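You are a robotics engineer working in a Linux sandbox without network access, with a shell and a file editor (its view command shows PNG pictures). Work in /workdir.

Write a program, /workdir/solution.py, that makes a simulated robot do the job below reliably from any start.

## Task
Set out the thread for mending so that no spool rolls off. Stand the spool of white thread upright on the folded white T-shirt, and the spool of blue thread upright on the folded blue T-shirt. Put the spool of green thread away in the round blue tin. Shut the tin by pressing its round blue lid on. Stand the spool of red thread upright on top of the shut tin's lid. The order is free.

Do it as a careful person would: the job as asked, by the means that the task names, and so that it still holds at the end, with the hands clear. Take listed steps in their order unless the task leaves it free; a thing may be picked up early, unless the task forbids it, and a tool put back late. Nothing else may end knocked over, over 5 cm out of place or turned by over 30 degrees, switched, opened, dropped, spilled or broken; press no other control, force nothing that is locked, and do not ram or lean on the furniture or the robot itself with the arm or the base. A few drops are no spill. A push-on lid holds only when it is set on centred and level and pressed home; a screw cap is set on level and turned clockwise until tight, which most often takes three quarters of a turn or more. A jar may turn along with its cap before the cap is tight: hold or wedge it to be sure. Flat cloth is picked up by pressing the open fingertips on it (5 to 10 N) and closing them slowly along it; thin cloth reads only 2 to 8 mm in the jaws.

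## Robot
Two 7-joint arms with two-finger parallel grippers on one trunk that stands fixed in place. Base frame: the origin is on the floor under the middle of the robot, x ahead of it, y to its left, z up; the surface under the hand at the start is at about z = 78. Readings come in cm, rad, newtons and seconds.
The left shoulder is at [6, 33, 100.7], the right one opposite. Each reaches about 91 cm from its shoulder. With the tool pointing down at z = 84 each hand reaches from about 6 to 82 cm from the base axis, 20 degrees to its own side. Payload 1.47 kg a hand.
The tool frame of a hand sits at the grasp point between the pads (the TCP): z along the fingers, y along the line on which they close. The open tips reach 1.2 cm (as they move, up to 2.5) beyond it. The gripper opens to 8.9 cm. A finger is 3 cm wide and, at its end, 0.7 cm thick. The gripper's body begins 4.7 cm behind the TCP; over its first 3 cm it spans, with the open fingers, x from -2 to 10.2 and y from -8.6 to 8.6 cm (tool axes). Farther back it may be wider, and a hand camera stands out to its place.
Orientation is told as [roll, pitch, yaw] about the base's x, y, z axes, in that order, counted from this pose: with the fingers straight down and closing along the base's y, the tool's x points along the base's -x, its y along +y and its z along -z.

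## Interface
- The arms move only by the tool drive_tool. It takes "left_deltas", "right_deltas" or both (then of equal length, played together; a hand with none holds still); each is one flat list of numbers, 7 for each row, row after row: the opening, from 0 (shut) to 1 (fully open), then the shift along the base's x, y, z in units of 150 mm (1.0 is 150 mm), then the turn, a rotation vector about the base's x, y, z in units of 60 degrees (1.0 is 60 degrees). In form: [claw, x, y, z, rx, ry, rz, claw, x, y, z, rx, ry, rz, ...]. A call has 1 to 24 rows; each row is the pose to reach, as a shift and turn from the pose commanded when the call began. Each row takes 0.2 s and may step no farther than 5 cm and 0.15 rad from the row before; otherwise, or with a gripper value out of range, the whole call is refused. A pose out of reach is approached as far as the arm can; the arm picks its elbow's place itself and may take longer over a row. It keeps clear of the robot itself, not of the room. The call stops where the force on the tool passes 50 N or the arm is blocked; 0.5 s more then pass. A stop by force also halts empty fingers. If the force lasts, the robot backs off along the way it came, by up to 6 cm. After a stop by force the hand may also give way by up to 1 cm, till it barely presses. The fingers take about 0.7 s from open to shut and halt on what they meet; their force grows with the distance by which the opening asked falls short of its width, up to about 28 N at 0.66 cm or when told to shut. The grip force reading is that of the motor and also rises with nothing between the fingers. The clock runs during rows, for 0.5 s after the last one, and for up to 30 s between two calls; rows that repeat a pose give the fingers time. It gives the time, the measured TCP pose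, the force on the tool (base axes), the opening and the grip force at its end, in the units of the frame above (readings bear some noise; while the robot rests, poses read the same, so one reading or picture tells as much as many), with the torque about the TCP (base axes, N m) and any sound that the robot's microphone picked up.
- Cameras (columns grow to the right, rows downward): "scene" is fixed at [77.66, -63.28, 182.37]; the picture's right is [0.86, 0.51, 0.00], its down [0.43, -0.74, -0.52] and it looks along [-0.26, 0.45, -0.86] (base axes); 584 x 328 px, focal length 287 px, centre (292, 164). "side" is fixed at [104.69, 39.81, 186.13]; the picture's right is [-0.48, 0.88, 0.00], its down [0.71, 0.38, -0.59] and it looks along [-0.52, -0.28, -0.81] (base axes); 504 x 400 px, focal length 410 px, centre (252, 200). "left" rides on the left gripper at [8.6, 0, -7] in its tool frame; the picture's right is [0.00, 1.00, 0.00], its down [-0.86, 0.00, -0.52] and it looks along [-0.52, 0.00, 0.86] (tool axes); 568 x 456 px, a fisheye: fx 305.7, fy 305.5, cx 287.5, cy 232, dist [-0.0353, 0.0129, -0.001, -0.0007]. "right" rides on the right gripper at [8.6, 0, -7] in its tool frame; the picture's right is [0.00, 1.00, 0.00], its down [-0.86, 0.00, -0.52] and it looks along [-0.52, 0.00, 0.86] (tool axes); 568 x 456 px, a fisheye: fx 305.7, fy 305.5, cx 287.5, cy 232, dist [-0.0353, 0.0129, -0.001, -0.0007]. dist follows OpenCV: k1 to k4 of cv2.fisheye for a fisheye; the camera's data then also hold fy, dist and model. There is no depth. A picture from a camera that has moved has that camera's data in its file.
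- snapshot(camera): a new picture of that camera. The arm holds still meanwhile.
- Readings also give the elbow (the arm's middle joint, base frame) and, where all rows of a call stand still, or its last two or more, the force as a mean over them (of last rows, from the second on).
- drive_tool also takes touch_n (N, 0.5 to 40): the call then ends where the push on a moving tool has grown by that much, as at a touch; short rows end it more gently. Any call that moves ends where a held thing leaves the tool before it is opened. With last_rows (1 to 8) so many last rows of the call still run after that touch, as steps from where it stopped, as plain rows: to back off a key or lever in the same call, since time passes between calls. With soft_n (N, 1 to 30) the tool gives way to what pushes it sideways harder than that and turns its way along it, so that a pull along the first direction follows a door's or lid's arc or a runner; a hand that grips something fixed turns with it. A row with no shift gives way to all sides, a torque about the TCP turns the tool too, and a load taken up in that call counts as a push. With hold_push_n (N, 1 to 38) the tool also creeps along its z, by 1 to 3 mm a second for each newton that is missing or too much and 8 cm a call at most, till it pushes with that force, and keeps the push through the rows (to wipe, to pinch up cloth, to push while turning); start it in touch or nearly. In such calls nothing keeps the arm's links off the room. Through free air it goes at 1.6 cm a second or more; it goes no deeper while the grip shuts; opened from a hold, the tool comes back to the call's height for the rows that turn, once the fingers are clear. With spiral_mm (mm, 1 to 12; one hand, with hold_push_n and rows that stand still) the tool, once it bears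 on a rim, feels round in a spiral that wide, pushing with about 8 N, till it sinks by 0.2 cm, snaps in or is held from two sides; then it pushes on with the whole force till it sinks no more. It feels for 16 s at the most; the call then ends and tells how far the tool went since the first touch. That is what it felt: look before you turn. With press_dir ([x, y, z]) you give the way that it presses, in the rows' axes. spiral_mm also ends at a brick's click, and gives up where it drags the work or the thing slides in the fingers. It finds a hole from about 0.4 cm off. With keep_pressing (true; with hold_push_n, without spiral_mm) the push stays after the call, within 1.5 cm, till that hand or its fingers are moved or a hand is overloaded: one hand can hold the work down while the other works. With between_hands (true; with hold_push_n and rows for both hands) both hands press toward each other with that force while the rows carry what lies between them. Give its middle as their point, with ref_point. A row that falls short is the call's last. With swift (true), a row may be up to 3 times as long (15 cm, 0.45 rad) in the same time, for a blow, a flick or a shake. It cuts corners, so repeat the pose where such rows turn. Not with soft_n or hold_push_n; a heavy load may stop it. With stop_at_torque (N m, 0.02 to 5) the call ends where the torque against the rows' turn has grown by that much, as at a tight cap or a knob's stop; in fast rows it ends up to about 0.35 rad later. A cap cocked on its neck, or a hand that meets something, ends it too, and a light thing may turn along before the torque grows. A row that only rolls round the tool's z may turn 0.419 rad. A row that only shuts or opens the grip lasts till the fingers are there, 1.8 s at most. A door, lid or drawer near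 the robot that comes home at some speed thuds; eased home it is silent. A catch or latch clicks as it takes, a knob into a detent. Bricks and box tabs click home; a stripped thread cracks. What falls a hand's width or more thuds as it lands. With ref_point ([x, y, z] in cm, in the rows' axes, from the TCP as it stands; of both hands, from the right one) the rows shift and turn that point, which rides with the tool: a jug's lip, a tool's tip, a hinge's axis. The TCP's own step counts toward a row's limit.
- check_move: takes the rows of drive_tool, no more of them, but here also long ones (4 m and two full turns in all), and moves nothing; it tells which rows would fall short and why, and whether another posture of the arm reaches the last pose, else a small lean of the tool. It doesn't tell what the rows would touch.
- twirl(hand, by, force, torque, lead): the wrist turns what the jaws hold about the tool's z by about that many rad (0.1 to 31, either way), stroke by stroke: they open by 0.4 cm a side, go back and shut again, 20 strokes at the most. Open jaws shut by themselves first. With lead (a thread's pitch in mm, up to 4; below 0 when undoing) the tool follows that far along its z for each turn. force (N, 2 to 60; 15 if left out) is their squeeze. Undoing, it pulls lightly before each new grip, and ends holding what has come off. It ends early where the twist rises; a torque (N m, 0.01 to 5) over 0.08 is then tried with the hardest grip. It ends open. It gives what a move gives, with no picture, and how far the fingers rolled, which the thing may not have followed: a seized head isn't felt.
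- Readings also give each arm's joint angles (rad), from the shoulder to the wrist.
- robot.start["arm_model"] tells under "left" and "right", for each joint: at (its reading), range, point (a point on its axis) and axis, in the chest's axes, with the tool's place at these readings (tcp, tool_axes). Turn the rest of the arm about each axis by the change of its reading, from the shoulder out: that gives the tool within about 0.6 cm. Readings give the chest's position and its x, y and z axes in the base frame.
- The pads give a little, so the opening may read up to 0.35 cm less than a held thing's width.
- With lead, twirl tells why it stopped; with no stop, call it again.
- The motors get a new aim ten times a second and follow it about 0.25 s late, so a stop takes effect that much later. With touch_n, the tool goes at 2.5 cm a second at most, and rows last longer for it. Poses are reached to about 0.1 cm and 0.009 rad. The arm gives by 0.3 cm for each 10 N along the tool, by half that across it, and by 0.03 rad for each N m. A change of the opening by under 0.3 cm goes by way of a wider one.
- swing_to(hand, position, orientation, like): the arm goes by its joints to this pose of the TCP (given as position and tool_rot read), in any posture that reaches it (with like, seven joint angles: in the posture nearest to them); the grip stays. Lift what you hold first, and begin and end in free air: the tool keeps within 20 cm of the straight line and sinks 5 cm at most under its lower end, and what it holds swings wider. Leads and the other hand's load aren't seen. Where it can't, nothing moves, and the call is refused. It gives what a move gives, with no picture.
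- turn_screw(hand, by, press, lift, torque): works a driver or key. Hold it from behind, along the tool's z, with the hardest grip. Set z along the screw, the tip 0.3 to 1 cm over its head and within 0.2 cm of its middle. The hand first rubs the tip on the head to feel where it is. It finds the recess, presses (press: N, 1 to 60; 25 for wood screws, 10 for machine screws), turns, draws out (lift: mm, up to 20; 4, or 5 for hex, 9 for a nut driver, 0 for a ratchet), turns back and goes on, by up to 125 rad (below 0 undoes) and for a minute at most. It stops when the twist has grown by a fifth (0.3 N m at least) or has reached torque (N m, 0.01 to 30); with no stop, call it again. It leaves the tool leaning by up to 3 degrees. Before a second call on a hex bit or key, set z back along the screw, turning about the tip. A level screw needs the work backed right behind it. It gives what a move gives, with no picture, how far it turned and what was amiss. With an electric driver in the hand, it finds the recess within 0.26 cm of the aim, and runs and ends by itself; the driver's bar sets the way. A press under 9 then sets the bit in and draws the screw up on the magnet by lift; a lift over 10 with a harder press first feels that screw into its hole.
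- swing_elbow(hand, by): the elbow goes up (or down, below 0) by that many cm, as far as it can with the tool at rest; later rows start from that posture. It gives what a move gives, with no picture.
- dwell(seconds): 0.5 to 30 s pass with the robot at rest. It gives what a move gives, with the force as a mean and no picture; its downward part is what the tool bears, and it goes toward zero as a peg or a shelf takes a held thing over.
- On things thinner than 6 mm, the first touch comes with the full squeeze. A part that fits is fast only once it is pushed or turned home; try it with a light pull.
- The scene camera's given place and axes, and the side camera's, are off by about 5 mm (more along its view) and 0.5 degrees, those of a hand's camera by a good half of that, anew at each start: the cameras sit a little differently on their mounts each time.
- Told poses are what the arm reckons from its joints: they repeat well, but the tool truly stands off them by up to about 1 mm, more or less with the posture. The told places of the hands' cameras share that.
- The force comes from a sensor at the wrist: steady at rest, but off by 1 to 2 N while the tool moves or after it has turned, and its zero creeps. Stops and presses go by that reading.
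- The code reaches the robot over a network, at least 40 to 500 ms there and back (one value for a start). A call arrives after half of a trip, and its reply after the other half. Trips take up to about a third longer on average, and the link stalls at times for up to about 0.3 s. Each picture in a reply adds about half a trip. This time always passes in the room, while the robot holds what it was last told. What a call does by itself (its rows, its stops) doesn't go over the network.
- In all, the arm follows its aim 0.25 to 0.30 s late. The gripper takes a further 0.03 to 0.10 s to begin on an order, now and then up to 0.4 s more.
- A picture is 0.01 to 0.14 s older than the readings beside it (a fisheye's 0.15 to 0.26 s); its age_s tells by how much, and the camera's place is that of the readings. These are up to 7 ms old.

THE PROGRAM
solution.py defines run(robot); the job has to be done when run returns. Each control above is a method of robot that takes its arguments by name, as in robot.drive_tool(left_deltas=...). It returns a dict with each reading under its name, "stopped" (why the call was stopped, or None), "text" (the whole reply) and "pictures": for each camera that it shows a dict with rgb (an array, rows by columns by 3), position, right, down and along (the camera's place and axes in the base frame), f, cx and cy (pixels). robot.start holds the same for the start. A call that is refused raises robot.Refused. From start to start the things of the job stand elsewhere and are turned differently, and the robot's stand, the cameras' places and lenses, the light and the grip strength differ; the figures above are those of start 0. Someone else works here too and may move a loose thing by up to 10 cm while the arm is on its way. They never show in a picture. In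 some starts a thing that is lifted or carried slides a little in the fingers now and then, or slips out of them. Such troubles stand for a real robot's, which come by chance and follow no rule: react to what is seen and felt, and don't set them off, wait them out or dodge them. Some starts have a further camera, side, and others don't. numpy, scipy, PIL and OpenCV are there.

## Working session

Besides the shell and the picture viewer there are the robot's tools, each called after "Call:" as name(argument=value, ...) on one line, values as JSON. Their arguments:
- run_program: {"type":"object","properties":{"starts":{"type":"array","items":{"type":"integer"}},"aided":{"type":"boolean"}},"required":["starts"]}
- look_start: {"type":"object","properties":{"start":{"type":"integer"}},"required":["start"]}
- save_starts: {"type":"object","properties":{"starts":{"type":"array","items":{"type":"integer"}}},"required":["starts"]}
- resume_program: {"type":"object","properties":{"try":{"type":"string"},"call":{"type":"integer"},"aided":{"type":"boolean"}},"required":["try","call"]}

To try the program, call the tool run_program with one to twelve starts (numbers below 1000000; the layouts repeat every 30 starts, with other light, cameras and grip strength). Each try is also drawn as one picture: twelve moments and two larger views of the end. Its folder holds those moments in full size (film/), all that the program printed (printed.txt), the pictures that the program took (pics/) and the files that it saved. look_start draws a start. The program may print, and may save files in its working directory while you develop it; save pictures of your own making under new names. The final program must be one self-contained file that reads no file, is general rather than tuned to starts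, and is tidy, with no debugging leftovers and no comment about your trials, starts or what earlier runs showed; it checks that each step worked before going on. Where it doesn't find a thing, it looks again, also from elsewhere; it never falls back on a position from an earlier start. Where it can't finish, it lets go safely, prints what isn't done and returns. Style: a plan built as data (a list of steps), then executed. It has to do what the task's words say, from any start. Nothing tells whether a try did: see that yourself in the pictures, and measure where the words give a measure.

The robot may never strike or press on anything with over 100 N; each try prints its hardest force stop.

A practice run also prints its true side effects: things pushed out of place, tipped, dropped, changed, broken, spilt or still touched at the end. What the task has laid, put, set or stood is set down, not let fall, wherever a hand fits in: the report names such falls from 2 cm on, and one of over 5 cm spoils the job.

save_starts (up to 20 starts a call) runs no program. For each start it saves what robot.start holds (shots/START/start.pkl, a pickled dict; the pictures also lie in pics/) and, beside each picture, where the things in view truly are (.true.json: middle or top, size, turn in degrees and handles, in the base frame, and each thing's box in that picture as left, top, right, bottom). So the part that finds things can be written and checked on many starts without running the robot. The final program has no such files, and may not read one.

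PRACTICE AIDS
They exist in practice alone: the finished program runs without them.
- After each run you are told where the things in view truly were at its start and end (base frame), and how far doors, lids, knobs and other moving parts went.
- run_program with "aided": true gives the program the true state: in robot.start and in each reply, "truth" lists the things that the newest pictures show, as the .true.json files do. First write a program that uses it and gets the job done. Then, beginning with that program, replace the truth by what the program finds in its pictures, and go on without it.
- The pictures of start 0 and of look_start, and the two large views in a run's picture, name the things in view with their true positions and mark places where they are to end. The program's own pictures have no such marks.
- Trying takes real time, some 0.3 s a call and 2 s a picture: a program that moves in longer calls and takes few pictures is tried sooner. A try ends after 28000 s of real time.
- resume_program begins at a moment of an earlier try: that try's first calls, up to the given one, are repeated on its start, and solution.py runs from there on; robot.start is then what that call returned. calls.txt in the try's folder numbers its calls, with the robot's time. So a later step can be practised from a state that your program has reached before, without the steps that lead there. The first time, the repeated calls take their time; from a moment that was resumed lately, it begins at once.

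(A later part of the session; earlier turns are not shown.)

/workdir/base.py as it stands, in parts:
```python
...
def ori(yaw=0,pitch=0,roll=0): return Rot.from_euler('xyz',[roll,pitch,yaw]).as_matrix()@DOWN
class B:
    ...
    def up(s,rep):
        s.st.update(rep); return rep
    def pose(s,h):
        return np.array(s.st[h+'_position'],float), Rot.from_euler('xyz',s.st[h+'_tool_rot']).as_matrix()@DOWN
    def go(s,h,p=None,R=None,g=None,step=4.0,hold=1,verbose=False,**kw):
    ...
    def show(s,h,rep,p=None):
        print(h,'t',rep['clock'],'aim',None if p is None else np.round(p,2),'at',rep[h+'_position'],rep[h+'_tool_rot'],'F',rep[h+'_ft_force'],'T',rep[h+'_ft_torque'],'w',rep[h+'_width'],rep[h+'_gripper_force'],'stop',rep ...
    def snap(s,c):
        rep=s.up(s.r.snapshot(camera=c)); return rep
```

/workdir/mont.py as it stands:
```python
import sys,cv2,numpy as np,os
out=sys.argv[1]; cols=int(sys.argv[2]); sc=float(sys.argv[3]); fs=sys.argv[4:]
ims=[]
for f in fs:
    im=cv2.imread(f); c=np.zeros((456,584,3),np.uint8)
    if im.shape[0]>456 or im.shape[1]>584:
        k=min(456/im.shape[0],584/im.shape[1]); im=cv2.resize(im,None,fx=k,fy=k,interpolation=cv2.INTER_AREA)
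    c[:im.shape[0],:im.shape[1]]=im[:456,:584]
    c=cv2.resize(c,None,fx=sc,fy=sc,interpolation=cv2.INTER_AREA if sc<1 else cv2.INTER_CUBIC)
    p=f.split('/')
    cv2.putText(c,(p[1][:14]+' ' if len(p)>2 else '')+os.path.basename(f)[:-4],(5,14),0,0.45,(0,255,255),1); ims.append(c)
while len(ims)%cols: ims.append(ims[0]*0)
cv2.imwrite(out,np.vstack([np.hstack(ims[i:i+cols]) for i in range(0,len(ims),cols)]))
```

View /workdir/v/a.png

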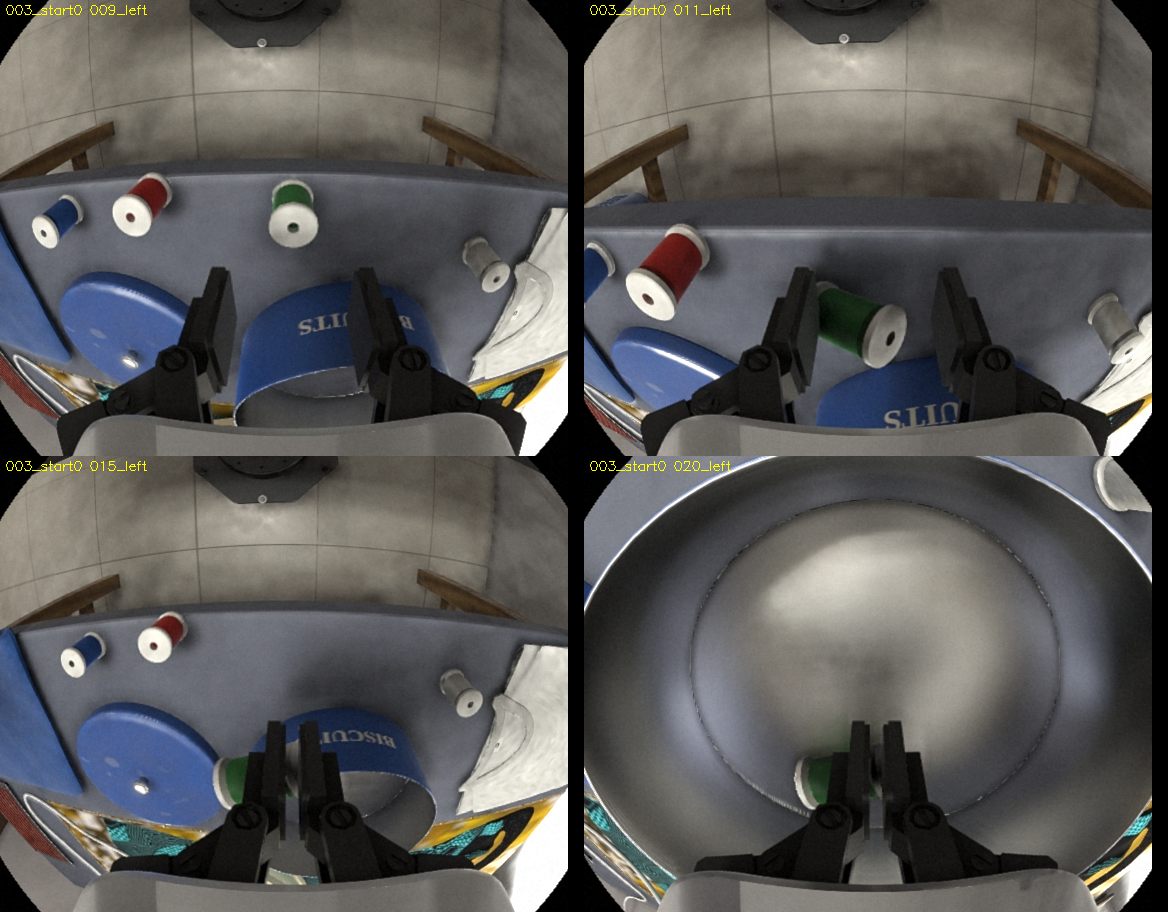

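View /workdir/runs/003_start0/film.png

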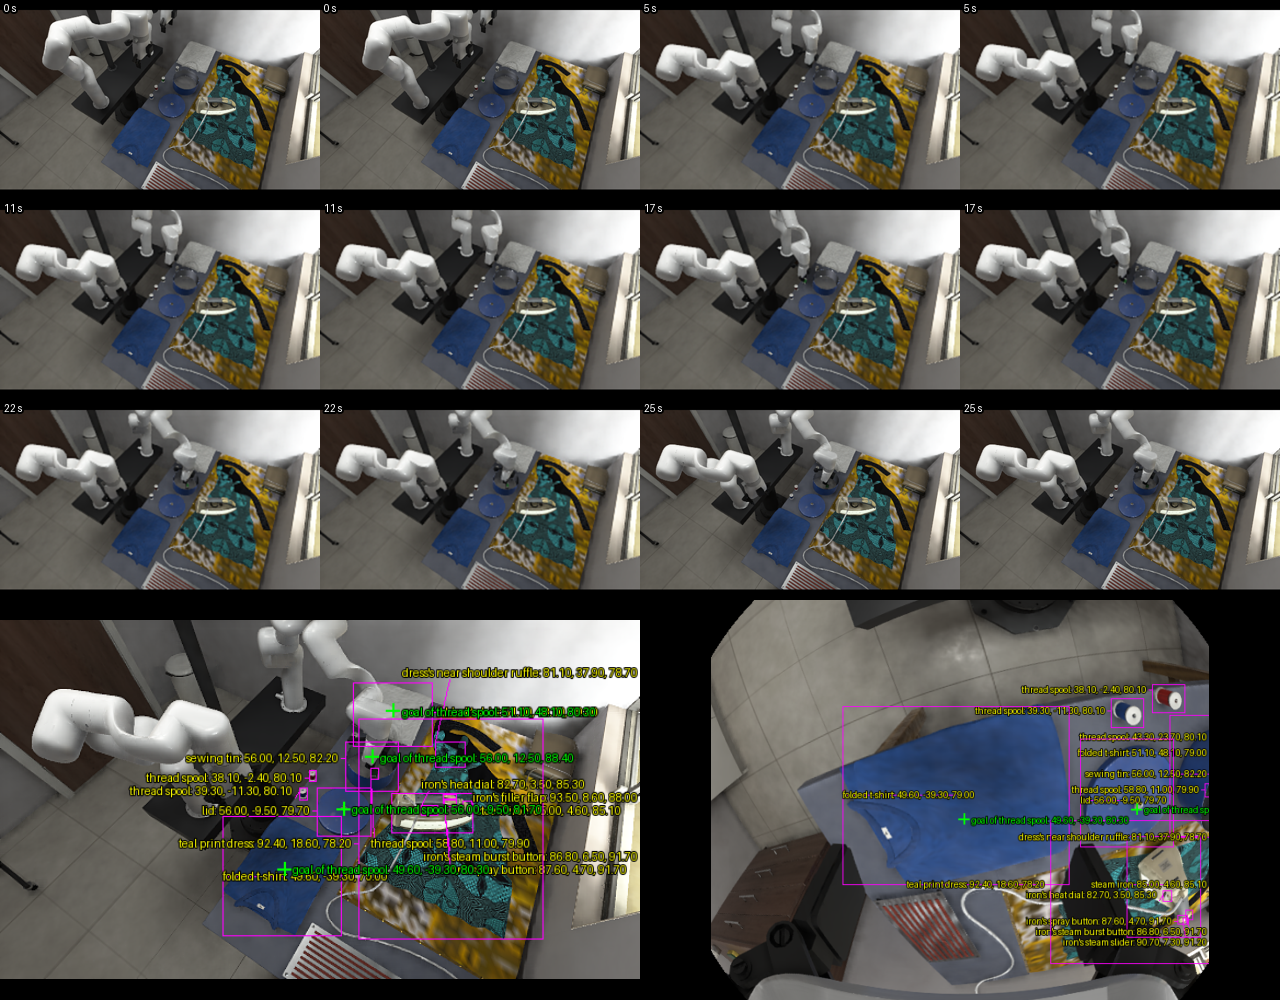

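```bash
cd /workdir; ls runs/003_start0/film; cat runs/003_start0/calls.txt; grep -v -E "^(left|right) t" runs/003_start0/printed.txt | head -24
```

```text
00_0s.png
01_0s.png
02_5s.png
03_5s.png
04_11s.png
05_11s.png
06_17s.png
07_17s.png
08_22s.png
09_22s.png
10_25s.png
11_25s.png
1 2.3 s drive_tool
2 5.3 s drive_tool
3 7.0 s drive_tool
4 9.3 s drive_tool
5 10.9 s drive_tool
6 12.8 s drive_tool
7 13.0 s snapshot
8 14.5 s drive_tool
9 14.8 s snapshot
10 16.7 s drive_tool
11 18.5 s drive_tool
12 18.7 s snapshot
13 20.8 s drive_tool
14 22.5 s drive_tool
15 24.6 s drive_tool
16 24.8 s snapshot
clock: 9.3
left_position: [39.98, 15.95, 80.4]
left_tool_rot: [0.0, 0.002, -0.002]
left_ft_force: [-0.5, -0.2, 1.6]
left_ft_torque: [0.0, 0.02, 0.0]
left_width: 0.0
left_gripper_force: 22.7
left_joint angles: [2.142, -0.129, -1.7, 2.559, -0.236, 0.581, -2.505]
left_elbow: [12.82, 34.0, 129.71]
right_position: [34.97, -35.01, 108.01]
right_tool_rot: [0.0, 0.0, -0.297]
right_ft_force: [0.0, 0.3, -0.2]
right_ft_torque: [-0.04, 0.03, -0.01]
right_width: 8.88
right_gripper_force: 0.0
right_joint angles: [0.702, -0.77, -0.497, 2.264, -0.339, 1.581, -2.52]
right_elbow: [-5.4, -45.91, 124.9]
left joints allow a turn about the tool's z of: [1.047, -5.585]
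chest position: [0.02, 0.0, 100.7]
chest axes: [[1.0, 0.0, 0.0001], [0.0, 1.0, 0.0], [-0.0001, 0.0, 1.0]]
stopped in row 8 (left hand): the force on the tool changed by as much as was asked; the commanded pose now lies on the row's line, as far along as the tool got
     thread spool [43.3, 23.7, 80.1] 0 [78.0, 82.3]
     folded t-shirt [51.1, 48.1, 79.0] 0 [78.0, 80.0]
     thread spool [39.3, -11.3, 80.1] 0 [78.0, 82.3]
```

```bash
cd /workdir; sed -i "s/,'stop',rep\['stopped'\],list(rep.get('pictures',{})))/,'q',rep[h+'_joint angles'],'stop',(rep['stopped'] or '')[:60],[l for l in rep['text'].split('\\\\n') if not l.startswith(('left','right','chest','clock','stopped in'))])/" base.py; cat base.py > solution.py; cat >> solution.py <<'E'
def tr(rep,name=('lid','thread spool','sewing tin')):
    T=rep.get('truth'); 
    if T is None: return
    T=T['things'] if isinstance(T,dict) else T
    print('    ',[(t['name'][-5:],t['centre'],t.get('tilt'),t.get('foot_top_z')) for t in T if t['name'] in name])
def run(robot):
    b=B(robot)
    b.go('right',[35,-35,108],ori(-0.3))
    h='left'
    b.go(h,[40,16,90],ori(),g=0,hold=3)
    b.go(h,[40,16,82])
    b.go(h,[40,16,90])
    b.go(h,[38.8,7.6,90],g=0.55,hold=2); 
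    b.go(h,[38.8,7.6,86],step=1)
    b.go(h,[38.8,7.6,82.3],step=1,touch_n=3); b.snap(h)
    b.go(h,g=0,hold=2)
    b.go(h,[38.8,7.6,95],step=2); tr(b.snap(h))
    b.go(h,[56,12.5,95])
    b.go(h,[56,12.5,84])
    b.go(h,[56,12.5,81.5],step=0.25,touch_n=2); tr(b.snap(h))
    b.go(h,g=0.5,hold=2)
    b.go(h,[56,12.5,95],step=2); tr(b.snap(h))
    b.go(h,[56,-9.5,95],ori(-0.3))
    b.go(h,[56,-9.5,84],g=0.4)
    b.go(h,[56,-9.5,81],step=0.25,touch_n=3); b.snap(h)
    p,_=b.pose(h)
    b.go(h,p+[0,0,0.35])
    b.go(h,g=0,hold=2); tr(b.snap(h))
    b.go(h,[56,-9.5,93]); tr(b.snap(h),['lid'])
    b.go(h,[56,12.5,93]); tr(b.snap(h),['lid'])
    b.go(h,[56,12.5,88],step=0.25,touch_n=4); tr(b.snap(h),['lid'])
    for f in (10,20,30,38):
        rep=b.up(robot.drive_tool(left_deltas=[0.,0,0,0,0,0,0]*8,hold_push_n=f)); b.show(h,rep); tr(b.snap(h),['lid'])
    b.go(h,g=0.5,hold=2)
    b.go(h,[56,12.5,98]); tr(b.snap(h))
    tr(b.snap('side'))
E
```

```text
(no output)
```

Call:
run_program(starts=[0], aided=true)

```text
start 0: the program ran to its end; ended at 66 s after 43 calls; force stops 0; side effects: none; picture: runs/004_start0/film.png
truly, at the start (base frame, cm): thread spool middle [43.3, 23.7, 80.1], turned -167.0 degrees; folded t-shirt middle [51.1, 48.1, 79.0], turned -176.0 degrees; thread spool middle [39.3, -11.3, 80.1], turned -57.0 degrees; folded t-shirt middle [49.6, -39.3, 79.0], turned -178.0 degrees; thread spool middle [38.8, 7.6, 80.1], turned 83.0 degrees; sewing tin middle [56.0, 12.5, 82.2], turned -90.0 degrees; thread spool middle [38.1, -2.4, 80.1], turned 10.0 degrees; lid middle [56.0, -9.5, 79.7], turned -90.0 degrees
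truly, at the end (base frame, cm): thread spool middle [43.3, 23.7, 80.1], turned -167.0 degrees; folded t-shirt middle [51.1, 48.1, 79.0], turned -176.0 degrees; thread spool middle [39.3, -11.3, 80.1], turned -57.0 degrees; folded t-shirt middle [49.6, -39.3, 79.0], turned -178.0 degrees; sewing tin middle [56.5, 12.4, 82.2], turned -90.0 degrees; thread spool middle [38.1, -2.4, 80.1], turned 10.0 degrees; lid middle [56.5, 12.4, 86.8], turned -90.0 degrees; iron's heat dial middle [82.7, 3.5, 85.3], turned to 0.0 degrees (shut 0.0, open 270.0); steam iron middle [85.0, 4.6, 85.1], turned 26.0 degrees; iron's steam burst button middle [86.8, 6.5, 91.7], slid to -0.0 (shut 0.0, open 0.3); iron's spray button middle [87.6, 4.7, 91.7], slid to -0.0 (shut 0.0, open 0.3); iron's steam slider middle [90.7, 7.3, 91.2], slid to 0.0 (shut 0.0, open 0.8); iron's filler flap middle [93.5, 8.6, 88.0], turned to -0.0 degrees (shut 0.0, open 100.0); dress's near shoulder ruffle middle [81.1, 37.9, 78.7], its own corners [[73.4, 41.0, 78.4], [77.8, 36.4, 78.2], [86.8, 33.3, 78.2], [82.9, 40.5, 78.4]], 100% lying open; teal print dress middle [92.4, 18.6, 78.2], its own corners [[70.2, 54.4, 78.0], [69.5, -23.6, 78.0], [119.2, -23.4, 78.0], [99.5, 52.5, 78.0]], 100% lying open; dress's turned-over shoulder flap middle [74.0, 45.7, 78.5], its own corners [[71.6, 47.9, 78.5], [72.6, 43.0, 78.4], [76.3, 43.2, 78.2], [74.8, 48.9, 78.2]], 100% lying open
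truly, parts that move: iron's heat dial turns from 0 (shut) to 270 (open) degrees: 0 at the start, 0 to 0 on the way, 0 at the end; iron's steam burst button slides from 0 (shut) to 3 (open) mm: -0 at the start, -0 to -0 on the way, -0 at the end; iron's spray button slides from 0 (shut) to 3 (open) mm: -0 at the start, -0 to -0 on the way, -0 at the end; iron's steam slider slides from 0 (shut) to 8 (open) mm: 0 at the start, 0 to 0 on the way, 0 at the end; iron's filler flap turns from 0 (shut) to 100 (open) degrees: -0 at the start, -0 to -0 on the way, -0 at the end
, [88.6, 92.0])]
left t 44.9 aim [56.  12.5 93. ] at [56.04, 12.53, 92.95] [0.002, 0.0, -0.298] F [0.1, 0.1, -1.4] T [-0.03, 0.02, 0.0] w 2.11 28.3 q [0.442, 0.267, -0.058, 1.813, 0.016, 1.061, -3.063] stop  []
     [('lid', [56.0, 12.5, 90.2], 0, [88.4, 91.9])]
left t 49.2 aim [56.  12.5 88. ] at [56.06, 12.49, 89.7] [0.005, -0.002, -0.3] F [-0.3, -0.4, 0.2] T [0.07, -0.03, -0.01] w 2.11 28.3 q [0.438, 0.304, -0.052, 1.861, 0.014, 0.977, -3.061] stop stopped in row 16 (left hand): the force on the tool changed []
     [('lid', [56.1, 12.5, 86.9], 0, [85.2, 88.6])]
left t 52.0 aim None at [56.09, 12.44, 89.6] [0.004, -0.005, -0.298] F [-3.0, 0.9, 9.2] T [0.1, 0.08, 0.01] w 2.11 27.8 q [0.436, 0.305, -0.051, 1.862, 0.014, 0.969, -3.06] stop  ['heard: snap']
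     [('lid', [56.1, 12.5, 86.8], 0, [85.1, 88.5])]
left t 54.7 aim None at [56.19, 12.41, 89.58] [0.002, -0.012, -0.298] F [-5.3, 1.6, 19.0] T [0.06, 0.11, -0.01] w 2.11 27.9 q [0.435, 0.304, -0.049, 1.868, 0.016, 0.96, -3.061] stop  []
     [('lid', [56.2, 12.5, 86.8], 0, [85.1, 88.5])]
left t 57.5 aim None at [56.36, 12.38, 89.37] [0.0, -0.017, -0.298] F [-8.0, 2.7, 29.2] T [0.11, 0.19, 0.0] w 2.11 27.9 q [0.431, 0.309, -0.047, 1.868, 0.016, 0.948, -3.063] stop  []
     [('lid', [56.3, 12.4, 86.8], 0, [85.1, 88.5])]
left t 60.2 aim None at [56.51, 12.3, 89.35] [0.0, -0.021, -0.298] F [-9.5, 4.0, 36.1] T [0.08, 0.31, 0.0] w 2.11 28.3 q [0.431, 0.312, -0.045, 1.864, 0.016, 0.944, -3.061] stop  []
     [('lid', [56.5, 12.4, 86.8], 0, [85.1, 88.5])]
left t 63.0 aim [56.51 12.3  89.35] at [56.54, 12.34, 89.35] [0.0, -0.016, -0.298] F [0.0, 0.1, -0.1] T [-0.01, 0.01, 0.0] w 4.49 0.0 q [0.426, 0.312, -0.04, 1.861, 0.014, 0.951, -3.061] stop  []
left t 64.6 aim [56.  12.5 98. ] at [55.44, 12.66, 95.47] [0.005, 0.0, -0.299] F [-0.2, 0.0, 0.0] T [0.0, -0.02, 0.0] w 4.49 0.1 q [0.421, 0.225, -0.031, 1.796, 0.002, 1.122, -3.051] stop  []
     [('spool', [43.3, 23.7, 80.1], 0, [78.0, 82.3]), ('spool', [39.3, -11.3, 80.1], 0, [78.0, 82.3]), ('spool', [56.5, 12.3, 80.5], 0, [78.4, 82.7]), ('g tin', [56.5, 12.4, 82.2], 0, [78.0, 86.5]), ('spool', [38.1, -2.4, 80.1], 0, [78.0, 82.3]), ('lid', [56.5, 12.4, 86.8], 0, [85.1, 88.5])]
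     [('spool', [43.3, 23.7, 80.1], 0, [78.0, 82.3]), ('spool', [39.3, -11.3, 80.1], 0, [78.0, 82.3]), ('spool', [56.5, 12.3, 80.5], 0, [78.4, 82.7]), ('g tin', [56.5, 12.4, 82.2], 0, [78.0, 86.5]), ('spool', [38.1, -2.4, 80.1], 0, [78.0, 82.3]), ('lid', [56.5, 12.4, 86.8], 0, [85.1, 88.5])]
```

```bash
cd /workdir; cat runs/004_start0/printed.txt | head -c 7000; python3 mont.py v/a.png 4 0.75 $(ls runs/004_start0/pics/*.png | grep -v 000_)
```

```text
right t 2.4 aim [ 35. -35. 108.] at [34.97, -35.03, 107.94] [0.002, 0.0, -0.306] F [0.2, 0.2, 0.1] T [-0.02, 0.04, -0.01] w 8.88 0.0 q [0.7, -0.77, -0.497, 2.265, -0.337, 1.581, -2.513] stop  []
left t 5.3 aim [40. 16. 90.] at [39.95, 16.01, 90.02] [-0.001, -0.002, -0.004] F [0.1, 0.3, -0.1] T [-0.05, 0.01, 0.0] w 0.0 22.1 q [1.553, -0.428, -1.044, 2.452, -0.452, 0.963, -2.325] stop  []
left t 7.0 aim [40. 16. 82.] at [40.08, 16.06, 81.98] [-0.001, -0.002, -0.004] F [0.0, 0.6, 0.0] T [-0.07, -0.03, -0.01] w 0.0 22.1 q [1.817, -0.15, -1.375, 2.553, -0.25, 0.63, -2.499] stop  []
left t 8.6 aim [40. 16. 90.] at [39.98, 15.97, 89.96] [-0.003, -0.002, -0.004] F [0.1, 0.5, -0.2] T [-0.08, 0.0, -0.01] w 0.0 22.3 q [1.552, -0.424, -1.042, 2.452, -0.447, 0.958, -2.327] stop  []
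left t 10.4 aim [38.8  7.6 90. ] at [38.77, 7.6, 90.01] [-0.001, 0.0, -0.002] F [0.2, 0.3, -0.1] T [-0.05, 0.03, -0.01] w 4.88 0.0 q [1.756, -0.201, -1.072, 2.347, -0.223, 0.902, -2.311] stop  []
left t 12.4 aim [38.8  7.6 86. ] at [38.81, 7.61, 86.05] [-0.001, 0.0, -0.002] F [0.2, 0.2, 0.1] T [-0.03, 0.03, 0.01] w 4.88 0.1 q [1.801, -0.054, -1.141, 2.4, -0.068, 0.764, -2.433] stop  []
left t 14.9 aim [38.8  7.6 82.3] at [38.87, 7.58, 82.26] [-0.001, 0.0, -0.002] F [-0.1, 0.2, -0.2] T [-0.04, -0.02, -0.01] w 4.88 0.0 q [1.808, 0.155, -1.143, 2.428, 0.234, 0.661, -2.66] stop  []
left t 17.1 aim [38.87  7.58 82.26] at [38.86, 7.57, 82.27] [-0.001, 0.0, -0.002] F [0.0, 0.2, -0.1] T [-0.05, 0.01, -0.01] w 2.71 27.7 q [1.81, 0.155, -1.143, 2.428, 0.234, 0.661, -2.66] stop  []
left t 19.5 aim [38.8  7.6 95. ] at [38.78, 7.65, 95.06] [-0.001, 0.0, -0.002] F [0.0, 0.2, -0.2] T [-0.04, 0.01, -0.01] w 2.71 27.3 q [1.772, -0.337, -1.031, 2.257, -0.325, 1.084, -2.224] stop  []
     [('spool', [43.3, 23.7, 80.1], 0, [78.0, 82.3]), ('spool', [39.3, -11.3, 80.1], 0, [78.0, 82.3]), ('spool', [38.7, 7.7, 92.9], 0, [90.7, 95.0]), ('g tin', [56.0, 12.5, 82.2], 0, [78.0, 86.5]), ('spool', [38.1, -2.4, 80.1], 0, [78.0, 82.3]), ('lid', [56.0, -9.5, 79.7], 0, [78.0, 81.4])]
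left t 21.8 aim [56.  12.5 95. ] at [56.0, 12.45, 94.93] [-0.003, 0.0, -0.002] F [-0.1, 0.3, 0.0] T [-0.06, -0.01, 0.0] w 2.71 28.3 q [1.283, 0.442, -1.056, 1.765, 0.417, 1.182, -3.039] stop  []
left t 23.4 aim [56.  12.5 84. ] at [55.94, 12.54, 83.97] [-0.003, 0.002, -0.002] F [-0.2, 0.1, -0.4] T [-0.01, -0.01, -0.01] w 2.71 27.6 q [1.019, 0.487, -0.702, 1.909, 0.403, 0.89, -3.03] stop  []
left t 25.8 aim [56.  12.5 81.5] at [56.02, 12.44, 82.63] [-0.003, 0.002, -0.002] F [-0.1, 0.2, 0.2] T [-0.04, -0.02, 0.01] w 2.71 27.4 q [0.953, 0.492, -0.621, 1.916, 0.38, 0.852, -3.011] stop stopped in row 8 (left hand): the force on the tool changed  []
     [('spool', [43.3, 23.7, 80.1], 0, [78.0, 82.3]), ('spool', [39.3, -11.3, 80.1], 0, [78.0, 82.3]), ('spool', [56.0, 12.4, 80.6], 0, [78.4, 82.7]), ('g tin', [56.0, 12.5, 82.2], 0, [78.0, 86.5]), ('spool', [38.1, -2.4, 80.1], 0, [78.0, 82.3]), ('lid', [56.0, -9.5, 79.7], 0, [78.0, 81.4])]
left t 27.7 aim [56.02 12.44 82.63] at [56.02, 12.43, 82.64] [-0.003, 0.002, -0.002] F [-0.1, 0.2, -0.1] T [-0.03, -0.01, 0.01] w 4.39 0.1 q [0.953, 0.492, -0.621, 1.916, 0.38, 0.852, -3.011] stop  []
left t 30.1 aim [56.  12.5 95. ] at [55.96, 12.54, 95.07] [-0.003, 0.0, -0.002] F [0.0, 0.2, 0.0] T [-0.02, 0.01, -0.01] w 4.39 0.0 q [1.011, 0.312, -0.705, 1.777, 0.225, 1.134, -2.911] stop  []
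     [('spool', [43.3, 23.7, 80.1], 0, [78.0, 82.3]), ('spool', [39.3, -11.3, 80.1], 0, [78.0, 82.3]), ('spool', [56.0, 12.4, 80.5], 0, [78.4, 82.7]), ('g tin', [56.0, 12.5, 82.2], 0, [78.0, 86.5]), ('spool', [38.1, -2.4, 80.1], 0, [78.0, 82.3]), ('lid', [56.0, -9.5, 79.7], 0, [78.0, 81.4])]
left t 32.7 aim [56.  -9.5 95. ] at [56.0, -9.53, 94.87] [0.007, 0.002, -0.299] F [-0.1, 0.4, -0.1] T [-0.06, 0.0, -0.01] w 4.39 0.1 q [0.991, 0.759, -0.499, 1.073, 0.335, 1.388, -2.892] stop  []
left t 34.3 aim [56.  -9.5 84. ] at [56.04, -9.45, 84.05] [0.007, 0.002, -0.299] F [-0.2, 0.2, -0.1] T [-0.04, -0.03, 0.0] w 3.6 0.2 q [1.012, 0.831, -0.473, 1.272, 0.375, 1.129, -2.927] stop  []
left t 37.0 aim [56.  -9.5 81. ] at [56.02, -9.46, 82.15] [0.005, 0.002, -0.299] F [-0.1, 0.5, 0.4] T [-0.06, 0.04, -0.01] w 3.6 0.0 q [1.007, 0.852, -0.456, 1.292, 0.379, 1.089, -2.93] stop stopped in row 10 (left hand): the force on the tool changed []
left t 38.6 aim [56.02 -9.46 82.5 ] at [56.06, -9.45, 82.45] [0.007, 0.002, -0.298] F [0.0, 0.1, -0.2] T [-0.02, 0.01, 0.0] w 3.6 0.1 q [1.007, 0.846, -0.457, 1.288, 0.375, 1.094, -2.929] stop  []
left t 40.4 aim [56.06 -9.45 82.45] at [56.05, -9.45, 82.43] [0.007, 0.002, -0.298] F [-0.1, 0.1, -0.2] T [-0.07, 0.02, 0.0] w 2.11 28.3 q [1.007, 0.846, -0.457, 1.29, 0.375, 1.094, -2.929] stop  []
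     [('spool', [43.3, 23.7, 80.1], 0, [78.0, 82.3]), ('spool', [39.3, -11.3, 80.1], 0, [78.0, 82.3]), ('spool', [56.0, 12.4, 80.5], 0, [78.4, 82.7]), ('g tin', [56.0, 12.5, 82.2], 0, [78.0, 86.5]), ('spool', [38.1, -2.4, 80.1], 0, [78.0, 82.3]), ('lid', [56.0, -9.4, 79.7], 0, [78.0, 81.4])]
left t 42.3 aim [56.  -9.5 93. ] at [55.92, -9.56, 93.09] [0.002, 0.0, -0.298] F [0.1, 0.1, -1.2] T [-0.04, 0.02, 0.0] w 2.11 28.4 q [0.974, 0.745, -0.447, 1.136, 0.305, 1.323, -2.882] stop  []
     [('lid', [55.9, -9.5, 90.3], 0, [88.6, 92.0])]
left t 44.9 aim [56.  12.5 93. ] at [56.04, 12.53, 92.95] [0.002, 0.0, -0.298] F [0.1, 0.1, -1.4] T [-0.03, 0.02, 0.0] w 2.11 28.3 q [0.442, 0.267, -0.058, 1.813, 0.016, 1.061, -3.063] stop  []
     [('lid', [56.0, 12.5, 90.2], 0, [88.4, 91.9])]
left t 49.2 aim [56.  12.5 88. ] at [56.06, 12.49, 89.7] [0.005, -0.002, -0.3] F [-0.3, -0.4, 0.2] T [0.07, -0.03, -0.01] w 2.11 28.3 q [0.438, 0.304, -0.052, 1.861, 0.014, 0.977, -3.061] stop stopped in row 16 (left hand): the force on the tool changed []
     [('lid', [56.1, 12.5, 86.9], 0, [85.2, 88.6])]
left t 52.0 aim None at [56.09, 12.44, 89.6] [0.004, -0.005, -0.298] F [-3.0, 0.9, 9.2] T [0.1, 0.08, 0.01] w 2.11 27.8 q [0.436, 0.305, -0.051, 1.862, 0.014, 0.969, -3.06] stop  ['heard: snap']
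     [('lid', [56.1, 12.5, 86.8], 0, [85.1, 88.5])]
left t 54.7 aim None at [56.19, 12.41, 89.58] [0.002, -0.012, -0.298] F [-5.3, 1.6, 19.0] T [0.06, 0.11, -0.01] w 2.11 27.9 q [0.435, 0.304, -0.049, 1.868, 0.016, 0.96, -3.061] stop  []
     [('lid', [56.2, 12.5, 86.8], 0, [85.1, 88.5])]
left t 57.5 aim None at [56.36, 12.38, 89.37] [0.0, -0.017, -0.298] F [-8.0, 2.7, 29.2] T [0.11, 0.19, 0.0] w 2.11 27.9 q [0.431, 0.309, -0.047, 1.868, 0.016, 0.948, -3.063] stop  []
     [('lid', [56.3, 12.4, 86.8], 0, [85.1, 88.5])]
left t 60.2 aim None at [56.51, 12.3, 89.35] [0.0, -0.021, -0.298] F [-9.5, 4.0, 36.1] T [0.08, 0.31, 0.0] w 2.11 28.3 q [0.431, 0.312, -0.045, 1.864, 0.016, 0.944, -3.061] stop  []
     [('lid', [56.5, 12.4, 86.8], 0, [85.1, 88.5])]
left t 63.0 aim [56.51 12.3  89.35] at [56.54, 12.34, 89.35] [0.0, -0.016, -0.298] F [0.0, 0.1, -0.1] T [-0.01, 0.01, 0.0] w 4.49 0.0 q [0.426, 0.312, -0.04, 1.861, 0.014, 0.951, -3.061] stop  []
left t 64.6 aim [56.  12.5 
```

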